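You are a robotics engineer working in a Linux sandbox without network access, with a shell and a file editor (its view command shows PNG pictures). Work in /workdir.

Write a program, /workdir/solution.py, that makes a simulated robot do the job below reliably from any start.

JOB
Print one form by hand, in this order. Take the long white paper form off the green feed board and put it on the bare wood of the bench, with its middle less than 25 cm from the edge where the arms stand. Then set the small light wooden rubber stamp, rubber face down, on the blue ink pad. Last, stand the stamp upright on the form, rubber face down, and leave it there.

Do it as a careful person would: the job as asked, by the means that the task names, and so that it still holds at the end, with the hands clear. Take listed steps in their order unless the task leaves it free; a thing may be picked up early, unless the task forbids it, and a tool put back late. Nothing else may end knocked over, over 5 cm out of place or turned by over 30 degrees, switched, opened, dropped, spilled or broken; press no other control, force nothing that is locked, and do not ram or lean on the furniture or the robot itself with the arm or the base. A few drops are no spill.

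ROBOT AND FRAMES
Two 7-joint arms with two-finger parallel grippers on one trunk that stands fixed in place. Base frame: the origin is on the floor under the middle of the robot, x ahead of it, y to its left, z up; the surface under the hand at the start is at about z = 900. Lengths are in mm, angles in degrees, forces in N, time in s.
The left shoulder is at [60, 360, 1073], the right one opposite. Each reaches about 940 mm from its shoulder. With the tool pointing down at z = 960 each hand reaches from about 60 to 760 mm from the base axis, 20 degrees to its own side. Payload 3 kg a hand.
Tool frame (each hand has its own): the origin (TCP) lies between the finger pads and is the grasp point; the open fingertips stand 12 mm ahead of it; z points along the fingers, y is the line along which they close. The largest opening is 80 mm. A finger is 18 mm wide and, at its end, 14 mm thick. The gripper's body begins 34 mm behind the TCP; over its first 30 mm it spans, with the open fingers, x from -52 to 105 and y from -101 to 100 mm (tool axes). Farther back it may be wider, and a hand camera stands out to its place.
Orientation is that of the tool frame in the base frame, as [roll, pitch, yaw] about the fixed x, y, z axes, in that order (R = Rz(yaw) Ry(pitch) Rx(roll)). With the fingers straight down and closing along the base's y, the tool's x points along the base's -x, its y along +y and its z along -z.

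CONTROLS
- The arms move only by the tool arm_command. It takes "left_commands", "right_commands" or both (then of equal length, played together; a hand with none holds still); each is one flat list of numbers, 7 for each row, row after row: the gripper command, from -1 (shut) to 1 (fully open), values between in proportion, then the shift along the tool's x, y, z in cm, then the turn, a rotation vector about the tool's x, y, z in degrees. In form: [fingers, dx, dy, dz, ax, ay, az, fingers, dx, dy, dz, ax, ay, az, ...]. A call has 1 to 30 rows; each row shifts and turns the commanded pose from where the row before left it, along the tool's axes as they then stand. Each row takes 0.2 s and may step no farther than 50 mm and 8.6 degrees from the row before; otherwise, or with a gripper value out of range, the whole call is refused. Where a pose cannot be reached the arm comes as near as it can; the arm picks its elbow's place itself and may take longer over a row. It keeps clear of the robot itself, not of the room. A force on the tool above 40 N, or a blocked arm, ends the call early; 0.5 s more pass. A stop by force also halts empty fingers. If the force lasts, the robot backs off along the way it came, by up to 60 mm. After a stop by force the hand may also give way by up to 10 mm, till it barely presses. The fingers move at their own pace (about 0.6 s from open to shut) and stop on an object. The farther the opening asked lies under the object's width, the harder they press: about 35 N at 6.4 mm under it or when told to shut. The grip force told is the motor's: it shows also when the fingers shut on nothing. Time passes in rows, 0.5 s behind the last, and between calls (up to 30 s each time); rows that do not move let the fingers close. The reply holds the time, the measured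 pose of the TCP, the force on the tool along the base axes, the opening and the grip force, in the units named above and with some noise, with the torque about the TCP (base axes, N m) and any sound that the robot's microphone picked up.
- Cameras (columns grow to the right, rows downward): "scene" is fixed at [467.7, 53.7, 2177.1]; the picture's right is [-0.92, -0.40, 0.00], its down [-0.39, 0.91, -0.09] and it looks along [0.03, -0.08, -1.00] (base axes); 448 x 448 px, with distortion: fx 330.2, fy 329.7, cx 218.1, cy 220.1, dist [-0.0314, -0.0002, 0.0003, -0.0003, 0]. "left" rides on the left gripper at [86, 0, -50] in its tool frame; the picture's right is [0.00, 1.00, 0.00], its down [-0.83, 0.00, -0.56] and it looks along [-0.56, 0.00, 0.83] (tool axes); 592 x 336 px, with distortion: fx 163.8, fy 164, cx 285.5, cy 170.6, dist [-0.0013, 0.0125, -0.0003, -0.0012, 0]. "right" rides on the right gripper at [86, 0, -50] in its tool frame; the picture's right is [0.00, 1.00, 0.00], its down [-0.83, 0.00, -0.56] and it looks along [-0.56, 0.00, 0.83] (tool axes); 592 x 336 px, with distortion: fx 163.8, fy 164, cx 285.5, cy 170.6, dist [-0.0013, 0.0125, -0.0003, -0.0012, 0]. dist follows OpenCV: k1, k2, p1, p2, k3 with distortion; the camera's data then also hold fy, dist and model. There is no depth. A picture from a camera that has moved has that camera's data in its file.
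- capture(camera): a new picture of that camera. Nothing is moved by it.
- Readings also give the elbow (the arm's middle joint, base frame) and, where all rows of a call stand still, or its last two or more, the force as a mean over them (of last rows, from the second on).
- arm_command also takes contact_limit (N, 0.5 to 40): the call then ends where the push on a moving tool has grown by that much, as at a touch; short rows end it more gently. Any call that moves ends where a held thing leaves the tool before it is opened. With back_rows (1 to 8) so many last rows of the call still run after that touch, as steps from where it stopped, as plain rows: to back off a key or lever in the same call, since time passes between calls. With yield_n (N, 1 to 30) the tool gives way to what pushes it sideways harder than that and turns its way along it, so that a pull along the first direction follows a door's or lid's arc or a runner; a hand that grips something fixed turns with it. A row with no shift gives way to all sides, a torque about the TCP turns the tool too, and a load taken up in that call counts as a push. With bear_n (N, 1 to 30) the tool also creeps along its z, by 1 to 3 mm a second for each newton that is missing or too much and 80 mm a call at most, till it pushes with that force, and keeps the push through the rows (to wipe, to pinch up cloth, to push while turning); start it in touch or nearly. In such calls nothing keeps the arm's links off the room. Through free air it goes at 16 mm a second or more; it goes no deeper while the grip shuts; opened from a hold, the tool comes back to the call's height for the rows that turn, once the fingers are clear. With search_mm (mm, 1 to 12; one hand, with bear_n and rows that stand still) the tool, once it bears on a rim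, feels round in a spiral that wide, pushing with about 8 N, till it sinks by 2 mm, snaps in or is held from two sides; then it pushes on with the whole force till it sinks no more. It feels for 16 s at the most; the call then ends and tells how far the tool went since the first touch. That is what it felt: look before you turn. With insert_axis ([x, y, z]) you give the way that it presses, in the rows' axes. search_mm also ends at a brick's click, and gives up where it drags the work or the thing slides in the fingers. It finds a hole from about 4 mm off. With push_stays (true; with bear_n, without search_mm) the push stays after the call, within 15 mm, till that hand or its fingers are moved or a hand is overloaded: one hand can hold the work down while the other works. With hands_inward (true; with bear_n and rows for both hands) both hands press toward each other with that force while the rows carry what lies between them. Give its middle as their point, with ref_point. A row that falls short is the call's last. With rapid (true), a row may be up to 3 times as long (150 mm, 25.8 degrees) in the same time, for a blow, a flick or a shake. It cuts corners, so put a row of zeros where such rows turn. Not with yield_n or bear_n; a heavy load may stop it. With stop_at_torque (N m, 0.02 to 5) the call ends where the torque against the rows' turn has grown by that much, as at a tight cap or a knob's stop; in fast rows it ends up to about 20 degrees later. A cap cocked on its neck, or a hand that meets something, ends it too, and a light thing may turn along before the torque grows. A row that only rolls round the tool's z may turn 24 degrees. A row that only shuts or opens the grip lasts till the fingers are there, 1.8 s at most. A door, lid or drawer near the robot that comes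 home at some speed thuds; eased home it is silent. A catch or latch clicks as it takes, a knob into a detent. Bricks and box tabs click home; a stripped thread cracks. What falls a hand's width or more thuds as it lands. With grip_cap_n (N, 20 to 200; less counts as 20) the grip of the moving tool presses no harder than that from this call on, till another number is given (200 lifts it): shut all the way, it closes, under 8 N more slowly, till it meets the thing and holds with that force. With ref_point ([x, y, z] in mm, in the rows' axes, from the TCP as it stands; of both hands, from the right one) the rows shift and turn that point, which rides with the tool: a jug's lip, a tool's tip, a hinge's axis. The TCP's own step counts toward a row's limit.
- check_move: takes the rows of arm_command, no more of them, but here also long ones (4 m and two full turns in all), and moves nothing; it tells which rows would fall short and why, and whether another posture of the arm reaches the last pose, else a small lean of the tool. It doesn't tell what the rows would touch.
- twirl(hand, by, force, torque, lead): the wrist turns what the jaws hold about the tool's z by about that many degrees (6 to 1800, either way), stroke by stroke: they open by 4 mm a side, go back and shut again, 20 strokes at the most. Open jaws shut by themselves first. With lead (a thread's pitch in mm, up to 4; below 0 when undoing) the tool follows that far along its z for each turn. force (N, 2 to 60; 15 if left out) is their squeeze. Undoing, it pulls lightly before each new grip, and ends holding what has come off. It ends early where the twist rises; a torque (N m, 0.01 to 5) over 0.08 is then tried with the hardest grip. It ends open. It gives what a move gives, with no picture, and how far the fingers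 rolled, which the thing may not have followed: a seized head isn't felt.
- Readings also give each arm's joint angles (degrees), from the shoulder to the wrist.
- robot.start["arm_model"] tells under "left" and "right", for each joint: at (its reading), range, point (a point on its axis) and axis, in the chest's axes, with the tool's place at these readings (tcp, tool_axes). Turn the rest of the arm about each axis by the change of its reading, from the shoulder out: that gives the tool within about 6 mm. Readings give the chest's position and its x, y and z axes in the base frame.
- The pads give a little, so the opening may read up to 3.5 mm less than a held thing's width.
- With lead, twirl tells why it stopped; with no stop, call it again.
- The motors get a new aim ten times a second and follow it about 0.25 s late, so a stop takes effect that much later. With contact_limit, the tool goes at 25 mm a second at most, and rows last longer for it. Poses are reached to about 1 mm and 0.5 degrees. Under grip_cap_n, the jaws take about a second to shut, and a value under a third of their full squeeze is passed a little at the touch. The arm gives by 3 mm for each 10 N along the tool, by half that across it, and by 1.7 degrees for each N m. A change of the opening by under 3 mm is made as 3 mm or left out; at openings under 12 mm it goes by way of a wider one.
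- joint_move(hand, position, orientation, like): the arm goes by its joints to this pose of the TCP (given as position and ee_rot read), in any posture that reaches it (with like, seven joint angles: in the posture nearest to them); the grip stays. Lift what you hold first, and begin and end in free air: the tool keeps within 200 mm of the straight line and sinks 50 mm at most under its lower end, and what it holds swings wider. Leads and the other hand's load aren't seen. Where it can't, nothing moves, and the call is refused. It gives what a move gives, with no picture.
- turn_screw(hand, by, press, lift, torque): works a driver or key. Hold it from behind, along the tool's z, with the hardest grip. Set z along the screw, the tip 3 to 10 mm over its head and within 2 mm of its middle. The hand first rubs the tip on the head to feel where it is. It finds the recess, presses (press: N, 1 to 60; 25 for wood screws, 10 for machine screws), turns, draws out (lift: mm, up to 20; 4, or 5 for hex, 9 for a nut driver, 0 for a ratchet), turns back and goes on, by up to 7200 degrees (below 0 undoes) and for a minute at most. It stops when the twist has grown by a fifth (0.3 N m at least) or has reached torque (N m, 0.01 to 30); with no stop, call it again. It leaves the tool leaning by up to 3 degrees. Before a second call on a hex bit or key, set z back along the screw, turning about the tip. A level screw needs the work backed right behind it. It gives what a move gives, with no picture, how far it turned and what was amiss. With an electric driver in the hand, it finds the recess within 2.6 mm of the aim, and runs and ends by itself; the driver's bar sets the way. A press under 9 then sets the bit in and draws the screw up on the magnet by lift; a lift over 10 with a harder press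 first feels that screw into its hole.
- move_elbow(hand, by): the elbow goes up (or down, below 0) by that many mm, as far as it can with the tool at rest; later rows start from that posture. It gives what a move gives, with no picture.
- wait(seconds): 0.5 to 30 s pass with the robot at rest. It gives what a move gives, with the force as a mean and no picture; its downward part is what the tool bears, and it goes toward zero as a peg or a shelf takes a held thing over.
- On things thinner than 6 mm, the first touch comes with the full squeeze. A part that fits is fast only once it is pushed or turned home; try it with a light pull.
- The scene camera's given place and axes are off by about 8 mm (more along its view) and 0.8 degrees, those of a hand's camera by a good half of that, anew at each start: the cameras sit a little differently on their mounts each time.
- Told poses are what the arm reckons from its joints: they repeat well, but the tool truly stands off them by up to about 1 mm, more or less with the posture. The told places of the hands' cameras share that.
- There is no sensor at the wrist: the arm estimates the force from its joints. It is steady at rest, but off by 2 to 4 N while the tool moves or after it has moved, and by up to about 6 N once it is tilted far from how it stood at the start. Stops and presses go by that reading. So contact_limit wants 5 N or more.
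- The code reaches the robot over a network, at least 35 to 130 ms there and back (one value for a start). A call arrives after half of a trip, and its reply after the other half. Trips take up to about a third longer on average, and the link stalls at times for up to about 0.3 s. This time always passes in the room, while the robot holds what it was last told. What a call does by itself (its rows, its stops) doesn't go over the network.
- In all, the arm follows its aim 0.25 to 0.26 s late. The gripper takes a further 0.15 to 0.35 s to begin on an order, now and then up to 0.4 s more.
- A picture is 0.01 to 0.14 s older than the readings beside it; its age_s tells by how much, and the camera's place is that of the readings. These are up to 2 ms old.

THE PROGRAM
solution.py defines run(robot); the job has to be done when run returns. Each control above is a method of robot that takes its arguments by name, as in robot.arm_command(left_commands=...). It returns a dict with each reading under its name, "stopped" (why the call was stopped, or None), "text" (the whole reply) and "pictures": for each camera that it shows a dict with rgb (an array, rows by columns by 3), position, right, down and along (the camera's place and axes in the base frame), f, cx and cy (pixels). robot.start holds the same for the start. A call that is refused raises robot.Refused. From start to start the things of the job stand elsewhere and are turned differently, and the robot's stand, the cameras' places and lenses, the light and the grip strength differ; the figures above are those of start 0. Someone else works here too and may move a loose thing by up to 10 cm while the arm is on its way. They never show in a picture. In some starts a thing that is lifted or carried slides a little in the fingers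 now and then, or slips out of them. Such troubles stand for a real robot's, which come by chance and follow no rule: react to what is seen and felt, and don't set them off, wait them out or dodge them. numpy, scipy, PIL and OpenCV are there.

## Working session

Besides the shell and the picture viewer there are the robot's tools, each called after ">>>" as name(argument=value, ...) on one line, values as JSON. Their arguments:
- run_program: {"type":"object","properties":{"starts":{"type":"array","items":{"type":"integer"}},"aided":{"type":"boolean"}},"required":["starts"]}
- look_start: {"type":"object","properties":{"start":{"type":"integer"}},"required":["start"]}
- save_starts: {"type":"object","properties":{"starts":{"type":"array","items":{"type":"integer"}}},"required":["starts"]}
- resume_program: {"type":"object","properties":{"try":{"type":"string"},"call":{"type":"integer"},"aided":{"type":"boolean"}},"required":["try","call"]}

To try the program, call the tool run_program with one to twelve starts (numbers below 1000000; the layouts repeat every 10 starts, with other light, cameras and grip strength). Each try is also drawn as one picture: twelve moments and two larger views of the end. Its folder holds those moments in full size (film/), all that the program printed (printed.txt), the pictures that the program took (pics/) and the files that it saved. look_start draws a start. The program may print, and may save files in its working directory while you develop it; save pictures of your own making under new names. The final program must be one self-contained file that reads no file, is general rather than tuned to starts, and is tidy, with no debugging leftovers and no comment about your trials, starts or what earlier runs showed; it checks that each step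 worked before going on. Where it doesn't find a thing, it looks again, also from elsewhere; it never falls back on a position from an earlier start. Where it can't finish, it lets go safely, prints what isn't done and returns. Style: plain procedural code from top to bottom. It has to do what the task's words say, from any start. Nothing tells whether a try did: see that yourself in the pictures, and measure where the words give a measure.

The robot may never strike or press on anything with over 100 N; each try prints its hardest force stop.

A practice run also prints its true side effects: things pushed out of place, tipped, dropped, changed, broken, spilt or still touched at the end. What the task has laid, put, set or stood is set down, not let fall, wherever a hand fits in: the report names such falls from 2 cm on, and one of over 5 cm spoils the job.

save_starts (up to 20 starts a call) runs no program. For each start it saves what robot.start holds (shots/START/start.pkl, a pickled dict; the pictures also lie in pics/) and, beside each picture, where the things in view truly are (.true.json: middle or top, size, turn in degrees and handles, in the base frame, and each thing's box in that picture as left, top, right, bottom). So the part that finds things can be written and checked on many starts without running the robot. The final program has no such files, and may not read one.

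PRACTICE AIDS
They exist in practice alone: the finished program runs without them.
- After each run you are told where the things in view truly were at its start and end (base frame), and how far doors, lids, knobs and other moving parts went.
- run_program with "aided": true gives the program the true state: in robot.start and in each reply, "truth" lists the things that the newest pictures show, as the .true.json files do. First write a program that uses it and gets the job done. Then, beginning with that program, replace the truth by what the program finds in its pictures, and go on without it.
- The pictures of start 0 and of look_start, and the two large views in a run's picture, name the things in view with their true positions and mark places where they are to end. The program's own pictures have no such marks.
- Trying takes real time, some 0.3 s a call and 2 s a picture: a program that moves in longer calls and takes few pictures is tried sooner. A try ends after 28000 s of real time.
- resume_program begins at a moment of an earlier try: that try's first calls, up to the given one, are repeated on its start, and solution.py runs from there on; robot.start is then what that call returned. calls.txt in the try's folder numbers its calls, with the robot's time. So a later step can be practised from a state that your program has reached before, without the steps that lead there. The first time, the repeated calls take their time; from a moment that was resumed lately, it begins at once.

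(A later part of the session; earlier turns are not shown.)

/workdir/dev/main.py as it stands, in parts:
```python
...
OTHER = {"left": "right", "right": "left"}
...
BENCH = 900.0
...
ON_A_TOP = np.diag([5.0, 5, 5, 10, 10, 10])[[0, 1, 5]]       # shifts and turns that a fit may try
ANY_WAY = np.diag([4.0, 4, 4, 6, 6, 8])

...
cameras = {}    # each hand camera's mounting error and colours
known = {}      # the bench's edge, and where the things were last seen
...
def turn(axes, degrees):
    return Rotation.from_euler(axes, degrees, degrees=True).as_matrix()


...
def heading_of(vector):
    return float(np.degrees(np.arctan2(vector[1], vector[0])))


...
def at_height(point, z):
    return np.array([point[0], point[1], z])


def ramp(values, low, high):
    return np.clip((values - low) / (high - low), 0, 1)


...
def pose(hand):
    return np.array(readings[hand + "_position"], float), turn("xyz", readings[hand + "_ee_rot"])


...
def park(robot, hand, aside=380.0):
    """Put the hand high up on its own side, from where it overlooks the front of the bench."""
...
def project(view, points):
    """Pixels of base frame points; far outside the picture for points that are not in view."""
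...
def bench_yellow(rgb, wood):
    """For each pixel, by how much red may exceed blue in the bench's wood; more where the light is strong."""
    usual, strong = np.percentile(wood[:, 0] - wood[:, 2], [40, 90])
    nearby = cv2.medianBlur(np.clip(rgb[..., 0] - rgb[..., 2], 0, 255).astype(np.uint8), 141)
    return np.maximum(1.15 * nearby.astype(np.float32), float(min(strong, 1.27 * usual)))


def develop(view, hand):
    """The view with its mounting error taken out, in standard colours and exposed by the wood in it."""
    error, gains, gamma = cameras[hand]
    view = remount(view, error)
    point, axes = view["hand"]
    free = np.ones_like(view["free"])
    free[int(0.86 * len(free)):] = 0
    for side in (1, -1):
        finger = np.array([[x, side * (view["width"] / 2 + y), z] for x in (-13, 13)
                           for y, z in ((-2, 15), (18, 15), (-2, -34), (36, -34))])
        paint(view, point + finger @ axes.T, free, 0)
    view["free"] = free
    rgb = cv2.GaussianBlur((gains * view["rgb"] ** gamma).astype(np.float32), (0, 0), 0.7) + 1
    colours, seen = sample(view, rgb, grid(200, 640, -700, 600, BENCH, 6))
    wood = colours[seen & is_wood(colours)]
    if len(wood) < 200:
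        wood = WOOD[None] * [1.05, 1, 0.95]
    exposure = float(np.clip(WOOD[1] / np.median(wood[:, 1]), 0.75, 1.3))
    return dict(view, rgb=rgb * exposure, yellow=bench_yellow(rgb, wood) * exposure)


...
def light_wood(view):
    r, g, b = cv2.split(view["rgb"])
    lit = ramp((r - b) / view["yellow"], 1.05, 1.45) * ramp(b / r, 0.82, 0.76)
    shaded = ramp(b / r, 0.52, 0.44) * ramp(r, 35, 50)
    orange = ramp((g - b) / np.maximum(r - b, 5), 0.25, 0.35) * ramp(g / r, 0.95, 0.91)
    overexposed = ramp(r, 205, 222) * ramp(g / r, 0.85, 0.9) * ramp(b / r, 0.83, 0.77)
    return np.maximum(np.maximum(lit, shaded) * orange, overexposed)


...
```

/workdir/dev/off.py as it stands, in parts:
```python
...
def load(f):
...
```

```bash
cd /workdir && sed -n 800,1250p dev/main.py
```

```text
    """Take the form by its overhanging edge and lift it; returns the hand that holds it, or None."""
    direction = across(form)
    hand = max(SIDE, key=lambda h: least_slack(h, pinch_poses(h, edge, direction)))
    park(robot, OTHER[hand])
    opening[hand] = 60
    over, before, *_ = pinch_poses(hand, edge, direction)
    if not (hover(robot, hand, *over) and move(robot, hand, before, step=25)):
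        move(robot, hand, over)
        return None
    view = look(robot, hand)
    points = edge + np.linspace(0, 60, 13)[:, None] * before[1][:, 0]
    seen, clear = find_edges(view, paper_white(view), points, np.tile(-direction, (13, 1)), 22)
    if clear.mean() > 0.6:
        edge = edge + direction * np.median((seen - edge)[clear] @ direction)
        _, before, around, *lift = pinch_poses(hand, edge, direction)
        if move(robot, hand, before, around, step=8, contact_limit=10):
            set_fingers(robot, hand, 0)
            if holds_form(hand):
                move(robot, hand, *lift, step=15, twist=4)
            if holds_form(hand):
                return hand
            set_fingers(robot, hand, 60)
    if pose(hand)[0][2] < over[0][2]:
        move(robot, hand, before, over, step=20)
    return None


def holds_form(hand):
    return 0.5 < readings[hand + "_grip_width"] < 6


def lay_form(robot, hand):
    """Carry the hanging form to a clear place and roll it out there."""
    update_map([look(robot, OTHER[hand])])
    over, *down, out, away = laying_poses(hand, choose_form_place(hand))
    if move(robot, hand, over, step=25, twist=4) and holds_form(hand):
        move(robot, hand, *down, step=14, twist=4)
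    set_fingers(robot, hand, 25)
    if pose(hand)[0][2] < BENCH + 60:
        move(robot, hand, out, away, step=15)


def view_form_on_bench(robot, hand):
    park(robot, OTHER[hand])
    opening[hand] = 80
    for x, y in ((330, 60 * SIDE[hand]), (470, 0), (330, 300 * SIDE[hand])):
        hover(robot, hand, np.array([x, y, BENCH + 290]), tool(0))
        form = find_form_on_bench(look(robot, hand))
        if form is not None and form["found"].min() >= 0.3:
            return form
    return None


def form_in_place(form):
    """Whether the form lies flat, wholly on the bench, near enough to the front edge and clear of the pad."""
    sheet = form["middle"] + grid(-200, 201, -80, 81, 0, 20) @ turn("z", form["yaw"]).T
    return (np.abs(form["size"] - FORM).max() < 12 and inward(form["middle"]) < 225 and inward(sheet).min() > 0
            and outside(sheet, known["pad"], PAD + 14).min() > 0)


def place_form(robot):
    for _ in range(5):
        seen = view_form_on_board(robot)
        if seen is None:
            break
        form, board = seen
        lengthwise = np.array(sorted(np.arange(-100, 101, 5), key=abs))[:, None] * turn("z", form["yaw"])[:, 0]
        edge = form["middle"] - across(form) * form["size"][1] / 2 + lengthwise
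        overhang = outside(edge, board, board["size"])
        hand = pinch_form(robot, form, edge[np.argmax(overhang > 34)])
        if hand is None:
            continue
        lay_form(robot, hand)
        form = view_form_on_bench(robot, hand)
        if form is not None and form_in_place(form):
            known["form"] = form
            return
    raise Unfinished("the form could not be laid on the bench")


# ---------------------------------------------------------------- steps 2 and 3: the stamp

def choose_spot(hands, start, goal):
    """A bare spot for the stamp that these hands reach, on the way from the start to the goal."""
    room = clearance((known["bare"] | near_stamp(70)) & (outside(MAP, known["pad"], TIN) > 0)
                     & (outside(MAP, known["form"], FORM) > 0))
    reach = np.min([stamping_slack(hand, MAP) for hand in hands], axis=0)
    way = np.linalg.norm(MAP - start, axis=-1) + np.linalg.norm(MAP - goal, axis=-1)
    merit = 2 * np.minimum(room, 80) + 4 * np.minimum(reach, 40) - 0.1 * way - 5 * np.maximum(abs(inward(MAP) - 190) - 90, 0)
    return MAP[np.unravel_index(merit.argmax(), merit.shape)]


def plan_way(start, goal):
    """Corners of a way for the stamp's foot: low round what is in the way if possible, else over it."""
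    flat = (outside(MAP, known["pad"], TIN) < 25) | (outside(MAP, known["form"], FORM) < 25)
    room = clearance(known["bare"] | flat | near_stamp(90))
    corners = np.vstack([(start + goal) / 2, MAP[::5, ::5][abs(inward(MAP[::5, ::5]) - 190) < 100]])
    shares = np.linspace(0, 1, 30)[:, None, None]
    points = np.concatenate([start + shares * (corners - start), goal + shares * (corners - goal)])
    needed = np.minimum(55, np.minimum(map_value(room, start), map_value(room, goal)) - CELL)
    clear = map_value(room, points).min(0) >= max(needed, 35)
    length = np.linalg.norm((corners - start)[:, :2], axis=1) + np.linalg.norm((corners - goal)[:, :2], axis=1)
    z = BENCH + (CARRY_HEIGHT if clear.any() else 75)
    return [at_height(point, z) for point in (start, corners[np.argmin(length + 1e4 * ~clear)], goal)]


def holds_stamp(hand):
    return 18 < readings[hand + "_grip_width"] < 35 and "left the tool" not in (readings["stopped"] or "")


def in_hand(hand, stamp):
    """The stamp's foot and axes in the tool's frame."""
    point, axes = pose(hand)
    return (stamp["foot"] - point) @ axes, axes.T @ stamp["axes"]


def holding_pose(grip, foot, axes):
    """The tool's pose that puts the held stamp's foot here, with these axes."""
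    tool_axes = axes @ grip[1].T
    return foot - tool_axes @ grip[0], tool_axes


def resting_pose(grip, spot, axes, lift=0):
    """The tool's pose over the spot in which the held stamp's lowest part is at this height over the bench."""
    corners = (grip[0] + np.vstack([BLOCK - 4.5 * UP, BULB]) @ grip[1].T) @ axes.T
    return at_height(spot, BENCH + lift - corners[:, 2].min()), axes


def close_in(robot, hand, heading):
    """Come down over the stamp, looking at each stage, from another side after a miss; True once it stays put."""
    park(robot, OTHER[hand], aside=620.0)
    opening[hand] = 66
    close = np.linalg.norm(pose(hand)[0] - known["stamp"]["knob"]) < 80
    headings = [heading, heading + 50, heading - 50]
    for _ in range(7):
        aim = known["stamp"]["knob"]
        if not (headings and hover(robot, hand, aim + (55 if close else 110) * UP, tool(headings[0]))):
            break
        stamp = find_stamp(look(robot, hand))
        if stamp is None:
            headings.pop(0)
        else:
            known["stamp"] = stamp
            if close and np.linalg.norm(stamp["knob"] - aim) < 8:
                return True
        close = stamp is not None
    return False


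def still_there(view, stamp):
    seen = fit_stamp(view, stamp["foot"], stamp["axes"], ON_A_TOP)
    return seen["match"] > 0.5 and np.linalg.norm(seen["knob"] - stamp["knob"]) < 7


def pick_stamp(robot, hand, heading, lean=0):
    """Grip the stamp's knob; returns the grip, or None if the stamp is not, or does not rest, as expected."""
    expected = known["stamp"]["axes"][:, 2]
    if not close_in(robot, hand, heading) or known["stamp"]["axes"][:, 2] @ expected < 0.95:
        return None
    stamp, axes = known["stamp"], tool(heading, lean)
    point = at_height(stamp["knob"], max(stamp["knob"][2] - 3, surface_under(stamp["knob"]) + 20))
    before = (point - 45 * axes[:, 2], axes)
    if move(robot, hand, before) and move(robot, hand, (point, axes), step=8, contact_limit=8):
        if tilt_of(stamp["axes"]) > 45 or still_there(look(robot, hand), stamp):
            set_fingers(robot, hand, 0)
            if holds_stamp(hand):
                grip = in_hand(hand, stamp)
                return grip[0] - [0, (grip[0] + KNOB * grip[1][:, 2])[1], 0], grip[1]
            set_fingers(robot, hand, 66)
    move(robot, hand, before, (point + 60 * UP, tool(heading)), step=20)
    return None


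def check_grip(view, hand, grip):
    """The grip as the view shows it, if the stamp has shifted in the fingers; else the grip as it was."""
    point, axes = pose(hand)
    foot, stamp_axes = point + axes @ grip[0], axes @ grip[1]
    seen = fit_stamp(view, foot, stamp_axes, ANY_WAY)
    shifted = np.linalg.norm(seen["foot"] - foot) > 6 or angle_between(seen["axes"], stamp_axes) > 6
    return in_hand(hand, seen) if shifted and seen["match"] > 0.8 else grip


def lower_stamp(robot, hand, point, axes):
    """Lower the stamp till it touches; True if it did so with the tool at this pose."""
    over = at_height(point, pose(hand)[0][2])
    if not (holds_stamp(hand) and move(robot, hand, (over, axes), step=20, twist=5) and holds_stamp(hand)):
        return False
    for _ in range(2):
        move(robot, hand, (point - 10 * UP, axes), step=2.2, contact_limit=6)
        if pose(hand)[0][2] < point[2] + 7:
            return holds_stamp(hand)
    return False


def let_go(robot, hand):
    """Open and rise; the stamp is then to be looked for under the hand."""
    set_fingers(robot, hand, 66)
    point, axes = pose(hand)
    known["stamp"] = dict(known["stamp"], foot=at_height(point, BENCH))
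    move(robot, hand, (point + 58 * UP, axes), step=20)


def carry_stamp(robot, hand, goal, name=None, finder=None):
    """Pick the stamp up and set it down on the middle of the goal, which the finder looks for again on arrival."""
    start, yaw = known["stamp"]["foot"], heading_of(known["stamp"]["axes"][:, 0])
    swing = bearing(hand, goal["middle"]) - bearing(hand, start)
    extra = wrap(goal["yaw"] - yaw - swing, 180) if finder else 0
    grip = pick_stamp(robot, hand, bearing(hand, start) - extra / 2)
    if grip is None:
        return False
    start, start_yaw = known["stamp"]["foot"], heading_of(known["stamp"]["axes"][:, 0])
    yaw = start_yaw + swing + extra
    done = False
    for beyond in (45, 45, 100, -20, 45):
        yaw += wrap(goal["yaw"] - yaw, 180) if finder else 0
        axes = turn("z", yaw)
        lookout = goal["middle"] - (beyond if finder else 0) * holding_pose(grip, start, axes)[1][:, 0]
        way = plan_way(start, lookout)
        poses = [holding_pose(grip, p, turn("z", y)) for p, y in zip(way, np.linspace(start_yaw, yaw, 3))]
        move(robot, hand, poses[0], step=15)
        if not (holds_stamp(hand) and move(robot, hand, *poses[1:], step=22, twist=6) and holds_stamp(hand)):
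            break
        start, start_yaw = way[-1], yaw
        view = look(robot, hand)
        grip = check_grip(view, hand, grip)
        seen = finder(view) if finder else goal
        if seen is None:
            continue
        near, goal = np.linalg.norm(seen["middle"] - goal["middle"]) < 60, seen
        if finder:
            known[name] = seen
            yaw += wrap(goal["yaw"] - yaw, 180)
        if near:
            done = lower_stamp(robot, hand, *holding_pose(grip, goal["middle"], turn("z", yaw)))
            if done or not holds_stamp(hand):
                break
    if holds_stamp(hand) and not done:
        put_aside(robot, hand, grip)
        survey(robot)
    else:
        let_go(robot, hand)
    return done


def put_aside(robot, hand, grip):
    """Set a stamp that cannot reach its goal down on bare wood."""
    point, axes = pose(hand)
    upright = turn("z", heading_of((axes @ grip[1])[:, 0]))
    spot = choose_spot([hand], point, point)
    move(robot, hand, *[holding_pose(grip, p, upright) for p in plan_way(point + axes @ grip[0], spot)], step=22)
    lower_stamp(robot, hand, *resting_pose(grip, *pose(hand)))
    let_go(robot, hand)


def right_stamp(robot, hand):
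    """One step in standing a toppled stamp up: lay it crosswise on a clear spot, or tip it up from there."""
    home = np.array([440.0, 230.0 * SIDE[hand], BENCH])
    knob, spot = known["stamp"]["knob"], choose_spot([hand], home, home)
    off = wrap(heading_of(known["stamp"]["axes"][:, 2]) - bearing(hand, knob))
    if np.linalg.norm((knob - spot)[:2]) < 50 and 50 < abs(off) < 95:
        heading = bearing(hand, knob) + off
        grip = pick_stamp(robot, hand, heading, -40)
        stages = [(knob, tool(heading, lean), 15) for lean in (-40, -20, 0, 20, 42)]
    else:
        first = bearing(hand, knob) + wrap(off, 180)
        heading = bearing(hand, spot) + wrap(off, 180) + np.copysign(75, off) - off
        grip = pick_stamp(robot, hand, first)
        stages = [(p, tool(h), p[2] - BENCH) for p, h in zip(plan_way(knob, spot), np.linspace(first, heading, 3))]
    if grip is not None:
        move(robot, hand, *[resting_pose(grip, *stage) for stage in stages], step=20, twist=5)
        lower_stamp(robot, hand, *resting_pose(grip, *pose(hand)))
        let_go(robot, hand)
        move(robot, hand, (pose(hand)[0] + 20 * UP, tool(heading)))


def find_stamp_again(robot, hand, view):
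    """Find the stamp in this view, else from higher up and another side, else by a new survey."""
    stamp = find_stamp(view)
    if stamp is None:
        above, heading = at_height(known["stamp"]["foot"], BENCH + 210), heading_of(-pose(hand)[1][:, 0])
        hover(robot, hand, above, tool(heading + np.copysign(50, wrap(bearing(hand, above) - heading))))
        stamp = find_stamp(look(robot, hand))
    if stamp is None:
        survey(robot)
    else:
        known["stamp"] = stamp


def bring_stamp(robot, name, size, margin, finder):
    """Get the stamp to stand on the pad or the form; out of one hand's reach, it changes hands on the bench."""
    arrived, failures = False, dict.fromkeys(SIDE, 0)
    for _ in range(24):
        foot, goal = known["stamp"]["foot"], known[name]
        reach = {h: min(stamping_slack(h, foot), 60) - 15 * failures[h] for h in SIDE}
        both = {h: min(reach[h], stamping_slack(h, goal["middle"])) for h in SIDE}
        hand = max(SIDE, key=lambda h: min(both[h], 30) - 0.01 * np.linalg.norm(pose(h)[0] - foot))
        nearest = max(SIDE, key=lambda h: reach[h] + 0.01 * SIDE[h] * foot[1])
        if tilt_of(known["stamp"]["axes"]) > 45:
            hand = nearest
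            right_stamp(robot, hand)
        elif both[hand] > 15:
            arrived = carry_stamp(robot, hand, goal, name, finder)
        else:
            hand, arrived = nearest, False
            carry_stamp(robot, hand, {"middle": choose_spot(SIDE, foot, goal["middle"])})
        view = look(robot, hand)
        if arrived:
            known[name] = finder(view) or known[name]
        find_stamp_again(robot, hand, view)
        if arrived and stands_on(known["stamp"], known[name], size, margin):
            return
        failures[hand] += 1
        if np.linalg.norm(known["stamp"]["foot"] - foot) > 15:
            failures = dict.fromkeys(SIDE, 0)
    raise Unfinished(f"the stamp could not be set on the {name}")


# ---------------------------------------------------------------- the job

def withdraw(robot, hand):
    """Put down what the hand may still hold, and take the hand clear."""
    try:
        if opening[hand] == 0 and readings[hand + "_grip_width"] > 0.5:
            point, axes = pose(hand)
            move(robot, hand, (at_height(point, BENCH + 40), axes), step=3, contact_limit=6)
            set_fingers(robot, hand, 66)
        rise(robot, hand, BENCH + 210)
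        park(robot, hand)
    except (Unfinished, robot.Refused) as trouble:
        print(f"The {hand} arm is not parked: {trouble}.")


def run(robot):
    for store in (readings, cameras, known):
        store.clear()
    readings.update(robot.start)
    opening.update(left=80, right=80)
    to_do = ["laying the form on the bench", "setting the stamp on the ink pad", "standing the stamp on the form"]
    try:
        get_bearings(robot)
        place_form(robot)
        to_do.pop(0)
        survey(robot)
        bring_stamp(robot, "pad", PAD, -2, find_pad)
        to_do.pop(0)
        bring_stamp(robot, "form", FORM, 10, follow_form)
        print("The form lies on the bench with the inked stamp standing on it.")
    except (Unfinished, robot.Refused) as trouble:
        print(f"Stopped: {trouble}. Not done: {', '.join(to_do)}.")
    for hand in sorted(SIDE, key=lambda h: pose(h)[0][2]):
        withdraw(robot, hand)
```

```bash
cd /workdir && cat dev/t31.py; echo ------; cat dev/t30.py; echo ------; cat dev/t22.py; echo -----; cat dev/t15.py; echo; diff dev/main.py dev/main_v5.py
```

```text
from off import *
from multiprocessing import Pool
def variant(local,q,gain):
    def lw(view):
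        r,g,b=cv2.split(view["rgb"]); ramp=M.ramp
        lit=ramp((r-b)/(view["yellow"] if local else view["gy"]),1.05,1.45)*ramp(b/r,0.82,0.76)
        t=0.52 if q is None else min(0.52,gain*float(np.percentile(view["br"],q)))
        shaded=ramp(b/r,t,t-0.08)*ramp(r,35,50)
        orange=ramp((g-b)/np.maximum(r-b,5),0.25,0.35)*ramp(g/r,0.95,0.91)
        over=ramp(r,205,222)*ramp(g/r,0.85,0.9)*ramp(b/r,0.83,0.77)
        return np.maximum(np.maximum(lit,shaded)*orange,over)
    return lw
V={k:variant(*k) for k in [(0,None,1),(1,None,1),(0,5,1),(1,5,1),(0,5,.93),(1,5,.93),(1,2,.95)]}
def job(f):
    cv2.setNumThreads(1)
    d=pickle.load(open(f,'rb')); h=d['hand']; r=d['readings']; S=d['truth'].get('rubber stamp')
    if 'edge' not in d['known'] or S is None or S['tilt']>3: return
    c=np.array(S['centre']); P=np.array(r[h+'_position'])
    if np.linalg.norm((P-c)[:2])>420: return
    v,d=load(f)
    col,seen=M.sample(v,v['rgb'],M.grid(200,640,-700,600,900,6)); w=col[seen&M.is_wood(col)]
    if len(w)<200: w=M.WOOD[None]*[1.05,1,.95]
    u,s=np.percentile(w[:,0]-w[:,2],[40,90]); v['gy']=float(min(s,1.27*u)); v['br']=w[:,2]/w[:,0]
    out=[]
    for k,fn in V.items():
        M.light_wood=fn; ft=M.fit_stamp(v,c-[0,0,39],M.turn('z',S['yaw']),M.ON_A_TOP); out.append(ft['match'])
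    if ft['visible']<0.6: return
    return ('held' if np.linalg.norm(P-c)<45 else 'far' if P[2]>1150 else 'near'),f[-13:-4],out
if __name__=="__main__":
    fs=[f for f in sorted(glob.glob('/workdir/runs/0[012][0379]*/c[0-9]*.pkl')) if int(f[-7:-4])<112]
    with Pool(2) as p: R_=[r for r in p.map(job,fs) if r]
    for k in ('near','far','held'):
        rs=[r for r in R_ if r[0]==k]; a=np.array([r[2] for r in rs]); print(k,len(rs))
        for i,n in enumerate(V): print('  ',n,np.percentile(a[:,i],[0,1,3,10,50]).round(2),*[rs[j][1] for j in a[:,i].argsort()[:3]])
------
from off import *
from multiprocessing import Pool
FREE={'any':M.ANY_WAY,'z+rot':np.diag([4.0,4,5,6,6,8])[2:],'y,z+rot':None}
def job(r):
    cv2.setNumThreads(1)
    p,first,g,true,t,yaw=r; v,d=load(p); P,A=v['hand']; ax=A@M.turn('z',yaw)@np.diag([1.,-1,-1]); out=[]
    for k,fr in FREE.items():
        if fr is None: fr=np.vstack([np.r_[3*A[:,1],0,0,0],FREE['z+rot']])
        f=M.fit_stamp(v,P+A@first,ax,fr); e=(f['foot']-P)@A-true
        out.append([*e,M.tilt_of(f['axes'])-t,M.wrap(M.heading_of(f['axes'][:,0])-d['truth']['rubber stamp']['yaw'],180),f['match']])
    return out
if __name__=="__main__":
    rows=pickle.load(open('/tmp/grips.pkl','rb'))
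    with Pool(2) as p: a=np.array(p.map(job,rows))
    for i,k in enumerate(FREE):
        ok=a[:,i,5]>0.8; print(k,ok.sum(),'mean',a[ok,i].mean(0).round(1),'95%',np.percentile(np.abs(a[ok,i]),95,axis=0).round(1),'max',np.abs(a[ok,i]).max(0).round(1))
    for r,x in zip(rows,a):
        if r[3][2]-r[1][2]>5: print(round(r[3][2]-r[1][2]),x[1].round(1))
------
# finders on saved start pictures
from off import *
import json
from multiprocessing import Pool
def wide(view):
    for x1 in (460,520,600,680):
        c,seen=M.sample(view,view['rgb'],M.grid(280,x1,-600,500,900,8))
        if seen.sum()>600: break
    return np.median(c[seen],axis=0)
M.wood_colour=wide
def inview(v,p,r=50):
    return M.sample(v,v['rgb'],np.array(p,float)+M.grid(-r,r+1,-r,r+1,0,r))[1].all()
TRUE=[{t['name']:t for f in glob.glob(f'/workdir/shots/*{k}/pics/*.true.json') for t in json.load(open(f))['things']} for k in range(10)]
def view_of(s,h):
    d=pickle.load(open(f'/workdir/shots/{s}/start.pkl','rb'))
    v=M.snapshot(R({'readings':d,'pic':d['pictures'][h]}),h)
    T=TRUE[s%10]
    M.known.clear(); S=T['front bench strip']; M.known['bench yaw']=S['yaw']+90
    M.known['edge']=np.array(S['top'])-M.turn('z',S['yaw']+90)[:,0]*130
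    M.cameras[h]=(np.zeros(6),*M.learn_colours([v]))
    return M.develop(v,h),T,v
def job(s):
    cv2.setNumThreads(1); out=[]
    for h in ('left','right'):
        v,T,raw_=view_of(s,h); tag=f"{s}{h[0]}"
        c=np.array(T['rubber stamp']['centre']); st=M.find_stamp(v)
        if st or (h=='left' and inview(v,c)): out.append(('stamp',tag)+((np.linalg.norm((st['foot']-c)[:2]),st['match']) if st else (np.nan,np.nan)))
        c=np.array(T['stamp pad']['top']); pd=M.find_pad(v)
        if pd or (h=='right' and inview(v,c)): out.append(('pad',tag)+((np.linalg.norm(pd['middle']-c),pd['score']) if pd else (np.nan,np.nan)))
        if h=='right':
            c=np.array(T['overtime form']['centre']); f=M.find_form_on_board(v)
            if all(inview(v,p,5) for p in T['overtime form']['corners']):
                out.append(('form',tag)+((np.linalg.norm(f['middle']-c),f['score']) if f else (np.nan,np.nan)))
                b=M.find_board(v); out.append(('board',tag)+((0,b['score']) if b else (np.nan,np.nan)))
    return out
if __name__=="__main__":
    ss=sorted(int(os.path.basename(p)) for p in glob.glob('/workdir/shots/*'))
    with Pool(2) as p: R_=sum(p.map(job,ss),[])
    for k in ('stamp','pad','form','board'):
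        rs=[r for r in R_ if r[0]==k]; a=np.array([r[2:] for r in rs])
        if len(rs): print(k,len(rs),'err',np.nanpercentile(a[:,0],[50,95]).round(),'score',np.nanpercentile(a[:,1],[0,5,50]).round(2),'bad',*[r[1]+('' if np.isnan(r[2]) else f"({r[2]:.0f})") for r in rs if not r[2]<35])
-----
# stamp finder against truth on free-standing captures: python dev/t15.py 'glob'
from off import *
from multiprocessing import Pool
def job(f):
    cv2.setNumThreads(1)
    d=pickle.load(open(f,'rb')); h=d['hand']; r=d['readings']
    if 'edge' not in d['known'] or 'rubber stamp' not in d['truth'] or r[h+'_grip_width']<50: return
    T=d['truth']['rubber stamp']; c=np.array(T['centre']); P=np.array(r[h+'_position'])
    if np.linalg.norm(P-c)<45 or np.linalg.norm((P-c)[:2])>330: return
    v,d=load(f); s=M.find_stamp(v); k=('up' if T['tilt']<20 else 'side' if T['tilt']<98 else 'end')+('-far' if P[2]>1150 else '-near')
    if s is None: return k,f[-12:-4],np.nan,np.nan,np.nan
    return k,f[-12:-4],np.linalg.norm((s['foot']+39*s['axes'][:,2]-c)[:2]),abs(M.tilt_of(s['axes'])-T['tilt']),s['match']
if __name__=="__main__":
    fs=sorted(sum((glob.glob(f"/workdir/runs/{g}/c[0-9]*.pkl") for g in sys.argv[1:]),[]))
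    fs=[f for f in fs if not(('start226' in f or 'start237' in f or 'start166' in f) and int(f[-7:-4])>105)]
    fs=[f for f in fs if int(f[-7:-4])<200]
    with Pool(2) as p: R_=[r for r in p.map(job,fs) if r]
    for k in sorted({r[0] for r in R_}):
        a=np.array([r[2:] for r in R_ if r[0]==k]); bad=[f"{r[1]}({r[2]:.0f},{r[3]:.0f})" for r in R_ if r[0]==k and not(r[2]<12 and r[3]<10)]
        print(k,len(a),"err",np.nanpercentile(a[:,0],[50,90]).round(1),"match",np.nanpercentile(a[:,2],[0,10,50]).round(2),"bad",len(bad),*bad[:10])

253,259d252
< def bench_yellow(rgb, wood):
<     """For each pixel, by how much red may exceed blue in the bench's wood; more where the light is strong."""
<     usual, strong = np.percentile(wood[:, 0] - wood[:, 2], [40, 90])
<     nearby = cv2.medianBlur(np.clip(rgb[..., 0] - rgb[..., 2], 0, 255).astype(np.uint8), 141)
<     return np.maximum(1.15 * nearby.astype(np.float32), float(min(strong, 1.27 * usual)))
< 
< 
278c271,272
<     return dict(view, rgb=rgb * exposure, yellow=bench_yellow(rgb, wood) * exposure)
---
>     usual, strong = np.percentile(wood[:, 0] - wood[:, 2], [40, 90])
>     return dict(view, rgb=rgb * exposure, yellow=exposure * float(min(strong, 1.27 * usual)))
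380,382c374,375
<     orange = ramp((g - b) / np.maximum(r - b, 5), 0.25, 0.35) * ramp(g / r, 0.95, 0.91)
<     overexposed = ramp(r, 205, 222) * ramp(g / r, 0.85, 0.9) * ramp(b / r, 0.83, 0.77)
<     return np.maximum(np.maximum(lit, shaded) * orange, overexposed)
---
>     orange = np.maximum(ramp(g / r, 0.95, 0.91), ramp(r, 205, 222))   # where red is clipped, it looks yellow
>     return np.maximum(lit, shaded) * ramp((g - b) / np.maximum(r - b, 5), 0.25, 0.35) * orange
553c546
<     part = dict(view, rgb=view["rgb"][crop], yellow=view["yellow"][crop])
---
>     part = dict(view, rgb=view["rgb"][crop])
```

```bash
cd /workdir && cat dev/harness.py; echo ------; cat dev/ev.py; echo -----; cat dev/test_stale.py; ls; ls dev | head -100; nproc
```

```text
# ======== dev harness
import pickle as _pk, time as _tm, sys as _sys
_log = open("log.txt", "w")
def _L(*a): print(*a, file=_log, flush=True)
def _fmt(v):
    if isinstance(v, dict): return "{" + " ".join(f"{k}={_fmt(x)}" for k, x in v.items() if k not in ("rgb", "free", "knob")) + "}"
    if isinstance(v, np.ndarray):
        if v.shape == (3, 3): return f"[yaw{heading_of(v[:,0]):.0f} tilt{tilt_of(v):.0f}]"
        return str(np.round(v, 1).tolist())
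    if isinstance(v, (tuple, list)): return "(" + ", ".join(_fmt(x) for x in v) + ")"
    if isinstance(v, (float, np.floating)): return f"{v:.2f}"
    return str(v)
class _Rec:
    def __init__(s, r): s.r = r; s.start = r.start; s.Refused = r.Refused; s.n = 0; s.k = 0
    def __getattr__(s, name):
        def call(**kw):
            s.n += 1
            rep = getattr(s.r, name)(**kw)
            if name == "capture":
                h = kw["camera"]; T = {t["name"]: t for t in rep.get("truth", [])}
                _pk.dump({"pic": rep["pictures"][h], "hand": h, "readings": {k: v for k, v in readings.items() if k not in ("pictures", "arm_model")}, "truth": T, "cameras": dict(cameras), "known": {k: v for k, v in known.items() }, "by": _sys._getframe(3).f_code.co_name}, open(f"c{s.n:03d}.pkl", "wb"))
                _L(s.n, "capture", h, *[f"<{n[-5:]} {T[n].get('centre', T[n].get('top'))} {T[n].get('yaw', '')} {T[n].get('tilt', T[n].get('lies_open', ''))}>" for n in ("overtime form", "rubber stamp", "stamp pad") if n in T])
            elif name == "check_move": _L(s.n, name, {k: v for k, v in rep.items() if k != "truth"})
            elif name != "wait":
                h = kw.get("hand") or ("left" if "left_commands" in kw else "right")
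                _L(s.n, name[:5], h, "t", rep["time"], rep[h + "_position"], "w", rep[h + "_grip_width"], "q", [round(q) for q in rep[h + "_joint angles"]], (rep["stopped"] or "")[:90], *[l for l in rep["text"].split("\n") if "sound" in l or "short" in l or "thud" in l])
            return rep
        return call
def _wrap(name):
    f = globals()[name]
    def g(*a, **k):
        r = f(*a, **k)
        if name != "move" or not r: _L("   ", name, _fmt(r))
        return r
    globals()[name] = g
for _n in "move mounting_error find_bench_edge find_pad find_stamp find_form_on_board find_form_on_bench follow_form find_board choose_form_place choose_spot plan_way pinch_form pick_stamp check_grip lower_stamp carry_stamp form_in_place stands_on".split() + list(globals().get("_MORE", [])):
    if _n in globals(): _wrap(_n)
_run = globals().get("_test", run)
def run(robot):
    _run(_Rec(robot))
------
import sys,glob,pickle,re,numpy as np
# python dev/ev.py 007 : events per start
for run in sorted(glob.glob(f"/workdir/runs/{sys.argv[1]}_start*")):
    log=open(run+'/log.txt').read().split('\n'); ev=[]; last={}; held=False
    for l in log:
        m=re.match(r'(\d+) (arm_c|joint) (\w+) t \S+ \[.*?\] w (\S+) q \[.*?\] ?(.*)',l)
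        if m:
            n=m[1]
            if m[2]=='joint': ev.append(f"{n}:joint")
            if 'left the tool' in m[5]: ev.append(f"{n}:SLIP")
            elif m[5].strip() and 'changed by as much' not in m[5]: ev.append(f"{n}:{m[5][:60]}")
            if float(m[4])<33: held=True
        m=re.match(r'(\d+) capture',l)
        if m:
            n=m[1]
            for name,p,rest in re.findall(r'<(.{5}) \[(.*?)\] ?(.*?)>',l):
                p=np.array(eval(p)); name=name.strip()
                if name in last and not held and np.linalg.norm(p-last[name])>(25 if name=='form' else 6): ev.append(f"{n}:{name} moved {(p-last[name]).round().tolist()}")
                if name=='p pad' and name in last and held and np.linalg.norm(p-last[name])>6: ev.append(f"{n}:pad moved {(p-last[name]).round().tolist()}")
                if name=='stamp' and float(rest.split()[-1])>8: ev.append(f"{n}:tilt{rest.split()[-1]}")
                last[name]=p
            held=False
        m=re.match(r'\s+(pick_stamp|carry_stamp|pinch_form|lower_stamp|stands_on|form_in_place|follow_form|find_form_on_\w+|find_board|hover) (None|False)',l)
        if m: ev.append(f"{n}:{m[1]}-{m[2][0]}")
    print(run.split('start')[-1],f"({n})",' '.join(ev)[:int(sys.argv[2]) if len(sys.argv)>2 else 300])
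-----


def _test(robot):
    rng = np.random.default_rng(int(abs(robot.start["left_position"][0]) * 10))
    def shift():
        a = rng.uniform(0, 2 * np.pi); return 100 * np.array([np.cos(a), np.sin(a), 0])
    real = globals()["bring_stamp"]
    def stale(robot, name, *rest):
        d, e = shift(), shift(); _L("STALE", name, d.round(), e.round())
        known[name] = dict(known[name], middle=known[name]["middle"] + d)
        if name == "pad":
            known["stamp"] = dict(known["stamp"], foot=known["stamp"]["foot"] + e, knob=known["stamp"]["knob"] + e)
        real(robot, name, *rest)
    globals()["bring_stamp"] = stale
    _main(robot)
_main = run
dev
pics
runs
shots
solution.py
start0
e1.py
e2.py
e3.py
ev.py
harness.py
ld.py
lg.sh
lib.py
m.png
m_a.png
m_b.png
m_c.png
main.py
main_v1.py
main_v2.py
main_v3.py
main_v4.py
main_v5.py
mm.py
mont.py
off.py
ortho.py
pk.py
sl.sh
sv.py
t1.py
t10.py
t11.py
t12.py
t13.py
t14.py
t15.py
t16.py
t17.py
t18.py
t19.py
t2.py
t20.py
t21.py
t22.py
t23.py
t24.py
t25.py
t26.py
t27.py
t28.py
t29.py
t3.py
t30.py
t31.py
t4.py
t5.py
t6.py
t7.py
t8.py
t9.py
test_lift.py
test_stale.py
test_topple.py
v1.py
v2.py
2
```

```bash
cd /workdir && python - <<'E'
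import re
p='dev/main.py'; s=open(p).read()
a=s.index('def bench_yellow'); b=s.index('def develop')
s=s[:a]+s[b:]
s=s.replace('''    """The view with its mounting error taken out, in standard colours and exposed by the wood in it."""''',
'''    """The view with its mounting error taken out, in standard colours and exposed by the wood in it.

    "yellow" and "blue share" are the limits of the bench's own colour, beyond which wood is the stamp's.
    """''')
s=s.replace('''    return dict(view, rgb=rgb * exposure, yellow=bench_yellow(rgb, wood) * exposure)
''','''    usual, strong = np.percentile(wood[:, 0] - wood[:, 2], [40, 90])
    view["rgb"], view["yellow"] = rgb * exposure, exposure * float(min(strong, 1.27 * usual))
    view["blue share"] = min(0.52, float(np.percentile(wood[:, 2] / wood[:, 0], 5)))
    return view
''')
s=s.replace('''    shaded = ramp(b / r, 0.52, 0.44) * ramp(r, 35, 50)''','''    shaded = ramp(view["blue share"] - b / r, 0, 0.08) * ramp(r, 35, 50)''')
s=s.replace('''dict(view, rgb=view["rgb"][crop], yellow=view["yellow"][crop])''','''dict(view, rgb=view["rgb"][crop])''')
s=s.replace('''ANY_WAY = np.diag([4.0, 4, 4, 6, 6, 8])''','''IN_FINGERS = np.diag([5.0, 5, 5, 6, 6, 8])[2:]''')
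s=s.replace('''stamp_axes, ANY_WAY)''','''stamp_axes, IN_FINGERS)''')
s=s.replace('''if shifted and seen["match"] > 0.8 else grip''','''if shifted and seen["match"] > 0.75 else grip''')
s=s.replace('''if pose(hand)[0][2] < point[2] + 7:''','''if pose(hand)[0][2] < point[2] + 9:''')
s=s.replace('''        above, heading = at_height(known["stamp"]["foot"], BENCH + 210), heading_of(-pose(hand)[1][:, 0])
''','''        park(robot, OTHER[hand], aside=620.0)
        above, heading = at_height(known["stamp"]["foot"], BENCH + 210), heading_of(-pose(hand)[1][:, 0])
''')
open(p,'w').write(s)
E
diff dev/main.py dev/main_v5.py; cat dev/off.py
```

```text
34c34
< IN_FINGERS = np.diag([5.0, 5, 5, 6, 6, 8])[2:]
---
> ANY_WAY = np.diag([4.0, 4, 4, 6, 6, 8])
254,257c254
<     """The view with its mounting error taken out, in standard colours and exposed by the wood in it.
< 
<     "yellow" and "blue share" are the limits of the bench's own colour, beyond which wood is the stamp's.
<     """
---
>     """The view with its mounting error taken out, in standard colours and exposed by the wood in it."""
275,277c272
<     view["rgb"], view["yellow"] = rgb * exposure, exposure * float(min(strong, 1.27 * usual))
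<     view["blue share"] = min(0.52, float(np.percentile(wood[:, 2] / wood[:, 0], 5)))
<     return view
---
>     return dict(view, rgb=rgb * exposure, yellow=exposure * float(min(strong, 1.27 * usual)))
378,381c373,375
<     shaded = ramp(view["blue share"] - b / r, 0, 0.08) * ramp(r, 35, 50)
<     orange = ramp((g - b) / np.maximum(r - b, 5), 0.25, 0.35) * ramp(g / r, 0.95, 0.91)
<     overexposed = ramp(r, 205, 222) * ramp(g / r, 0.85, 0.9) * ramp(b / r, 0.83, 0.77)
<     return np.maximum(np.maximum(lit, shaded) * orange, overexposed)
---
>     shaded = ramp(b / r, 0.52, 0.44) * ramp(r, 35, 50)
>     orange = np.maximum(ramp(g / r, 0.95, 0.91), ramp(r, 205, 222))   # where red is clipped, it looks yellow
>     return np.maximum(lit, shaded) * ramp((g - b) / np.maximum(r - b, 5), 0.25, 0.35) * orange
976c970
<     seen = fit_stamp(view, foot, stamp_axes, IN_FINGERS)
---
>     seen = fit_stamp(view, foot, stamp_axes, ANY_WAY)
978c972
<     return in_hand(hand, seen) if shifted and seen["match"] > 0.75 else grip
---
>     return in_hand(hand, seen) if shifted and seen["match"] > 0.8 else grip
988c982
<         if pose(hand)[0][2] < point[2] + 9:
---
>         if pose(hand)[0][2] < point[2] + 7:
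1078d1071
<         park(robot, OTHER[hand], aside=620.0)
import sys,glob,pickle,time,os; sys.path.insert(0,'/workdir/dev')
import numpy as np, cv2
import main as M
class R:
    def __init__(s,d): s.d=d
    def wait(s,**k): return s.d['readings']
    def capture(s,camera): return {'pictures':{camera:s.d['pic']}}
def raw(f):
    d=pickle.load(open(f,'rb')); return M.snapshot(R(d),d['hand']),d
CAL={}
def load(f):
    if isinstance(f,tuple): f=f"/workdir/runs/{f[0]}/c{f[1]:03d}.pkl"
    v,d=raw(f); run=os.path.dirname(f); h=d['hand']
    if h in d.get('cameras',{}): M.cameras[h]=d['cameras'][h]
    else:
        if (run,h) not in CAL:
            vs=[]
            for g in sorted(glob.glob(run+'/c[0-9]*.pkl')):
                w,e=raw(g)
                if e['hand']==h: vs.append(w)
                if len(vs)==3: break
            CAL[run,h]=(M.mounting_error(vs)[0],*M.learn_colours(vs))
        M.cameras[h]=CAL[run,h]
    M.known.clear(); M.known.update(d['known']); M.readings.update(d['readings'])
    return M.develop(v,h),d
def fmt(v):
    if isinstance(v, dict): return "{" + " ".join(f"{k}={fmt(x)}" for k, x in v.items() if k not in ("rgb", "free", "knob")) + "}"
    if isinstance(v, np.ndarray):
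        if v.shape == (3, 3): return f"[yaw{M.heading_of(v[:,0]):.0f} tilt{M.tilt_of(v):.0f}]"
        return str(np.round(v, 1).tolist())
    if isinstance(v, (tuple, list)): return "(" + ", ".join(fmt(x) for x in v) + ")"
    if isinstance(v, (float, np.floating)): return f"{v:.2f}"
    return str(v)
```

```bash
cd /workdir/dev && export OMP_NUM_THREADS=1 && time python t22.py && time python t15.py '007*' '008*' '013*' '019*' '020*'
```

```text
stamp 159 err [ 5. 14.] score [0.82 0.87 0.9 ] bad
pad 103 err [ 5. 13.] score [0.34 0.42 0.77] bad
end-far 2 err [nan nan] match [nan nan nan] bad 2 226/c063(nan,nan) 226/c097(nan,nan)
end-near 12 err [2.9 3.3] match [0.82 0.83 0.84] bad 0
side-far 6 err [2.4 2.5] match [0.79 0.79 0.85] bad 2 075/c147(nan,nan) 075/c175(nan,nan)
side-near 40 err [2.1 2.9] match [0.79 0.82 0.87] bad 2 200/c087(nan,nan) 200/c090(nan,nan)
up-far 63 err [1.4 4. ] match [0.76 0.8  0.86] bad 10 133/c024(nan,nan) 144/c025(nan,nan) 144/c104(nan,nan) 155/c024(nan,nan) 199/c025(nan,nan) 213/c024(nan,nan) 245/c024(nan,nan) 099/c025(nan,nan) 544/c025(nan,nan) 655/c024(nan,nan)
up-near 301 err [1.1 2.2] match [0.77 0.89 0.95] bad 6 144/c029(nan,nan) 544/c029(nan,nan) 097/c077(nan,nan) 097/c115(nan,nan) 097/c079(nan,nan) 097/c094(nan,nan)
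real	0m43.271s
user	1m23.257s
sys	0m0.786s
numpy/lib/_nanfunctions_impl.py:1406: RuntimeWarning: All-NaN slice encountered
  return _nanquantile_unchecked(

real	1m20.188s
user	2m32.296s
sys	0m1.204s
```

```bash
cd /workdir; cat dev/sv.py; ls runs | grep 5097; ls runs/019*5097/c0{77,79,94}.pkl runs/020*5097/c0{77,79,94}.pkl runs/0*5097/c115.pkl 2>/dev/null
```

```text
from off import *
def truth_pose(T):
    return T['rubber stamp']
ims=[]
for a in sys.argv[1:]:
    run,n=a.split(':'); v,d=load((glob.glob('/workdir/runs/'+run)[0].split('/')[-1],int(n)))
    c=np.array(d['truth']['rubber stamp']['centre']); lv=M.light_wood(v)
    px=M.project(v,c+np.array([[x,y,z] for x in(-55,55) for y in(-55,55) for z in(-15,25)])); m=M.project(v,c); r=int(np.clip(np.ptp(px,axis=0).max()/2,20,90))
    A=np.array([[130/r,0,130-m[0]*130/r],[0,130/r,130-m[1]*130/r]])
    rgb=cv2.warpAffine(np.clip(v['rgb'][...,::-1],0,255).astype('u1'),A,(260,260))
    g=cv2.cvtColor(cv2.warpAffine((lv*200+(1-v['free'])*55).astype('u1'),A,(260,260)),cv2.COLOR_GRAY2BGR)
    s=M.find_stamp(v) or M.fit_stamp(v,M.known['stamp']['foot'],M.known['stamp']['axes'],M.ON_A_TOP)
    for part in (M.BLOCK,M.NECK,M.BULB):
        p=M.project(v,s['foot']+part@s['axes'].T)@A[:,:2].T+A[:,2]
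        cv2.polylines(g,[cv2.convexHull(p.astype(np.int32))],True,(0,0,255) if 'rank' in s else (255,128,0),1)
    cv2.putText(g,f"{a[-7:]} {s['match']:.2f} t{M.tilt_of(s['axes']):.0f}",(3,14),0,.5,(0,255,255),1)
    ims.append(np.hstack([rgb,g]))
while len(ims)%3: ims.append(ims[0]*0)
cv2.imwrite('/workdir/dev/m.png',np.vstack([np.hstack(ims[i:i+3]) for i in range(0,len(ims),3)]))
019_start5097
020_start5097
runs/019_start5097/c077.pkl
runs/019_start5097/c115.pkl
runs/020_start5097/c079.pkl
runs/020_start5097/c094.pkl
runs/020_start5097/c115.pkl
```

```bash
cd /workdir/dev && python sv.py '019*5097:77' '019*5097:115' '020*5097:79' '020*5097:94' '008*200:87' '008*200:90'
```

```text
(no output)
```

View /workdir/dev/m.png

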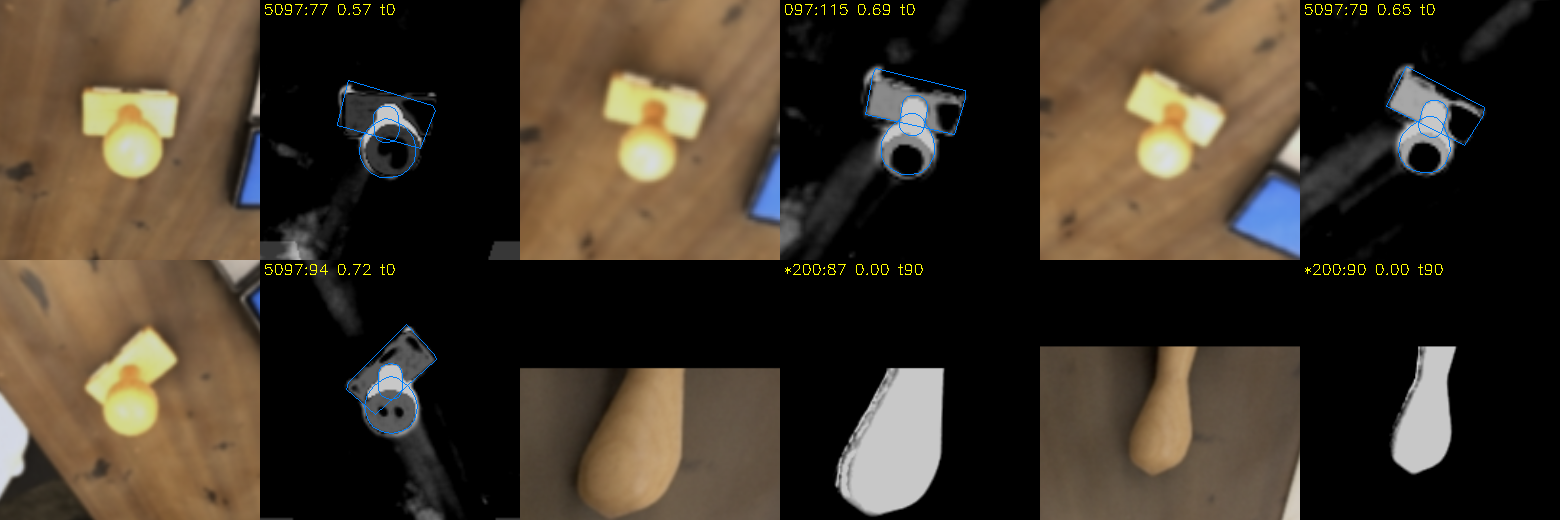

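```bash
cd /workdir/dev && cat > t32.py <<'E'
from off import *
for a in ['019*5097:77','019*5097:115','020*5097:79','020*5097:94']:
    run,n=a.split(':'); f=(glob.glob('/workdir/runs/'+run)[0].split('/')[-1],int(n)); v,d=load(f)
    S=d['truth']['rubber stamp']; c=np.array(S['centre'])-[0,0,39]; ax=M.turn('z',S['yaw'])
    e,g,gam=M.cameras[d['hand']]
    print(a,d['hand'],'ceil',(g*255**gam).round(), 'max',v['rgb'].max((0,1)).round(),'yellow',round(v['yellow']),round(v['blue share'],2))
    for name,p in (('top',[0,0,76]),('b1',[22,0,15.5]),('b2',[-22,0,15.5])):
        px=M.project(v,c+ax@p).round().astype(int)
        print('   ',name,d['pic']['rgb'][px[1],px[0]],v['rgb'][px[1],px[0]].round())
E
python t32.py
```

```text
019*5097:77 left ceil [228. 232. 244.] max [210. 214. 225.] yellow 70 0.47
    top [253 253 215] [209. 213. 176.]
    b1 [255 255 191] [210. 214. 143.]
    b2 [253 252 224] [209. 212. 186.]
019*5097:115 left ceil [228. 232. 244.] max [217. 221. 232.] yellow 72 0.47
    top [254 255 225] [216. 221. 191.]
    b1 [255 255 194] [217. 221. 152.]
    b2 [253 254 223] [215. 219. 189.]
020*5097:79 left ceil [228. 232. 244.] max [219. 223. 235.] yellow 71 0.47
    top [255 255 238] [219. 223. 210.]
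    b1 [255 255 206] [219. 223. 167.]
    b2 [255 255 245] [219. 223. 220.]
020*5097:94 left ceil [228. 232. 244.] max [213. 217. 228.] yellow 71 0.46
    top [255 254 192] [213. 216. 148.]
    b1 [245 221 140] [204. 182.  97.]
    b2 [254 254 201] [212. 216. 158.]
```

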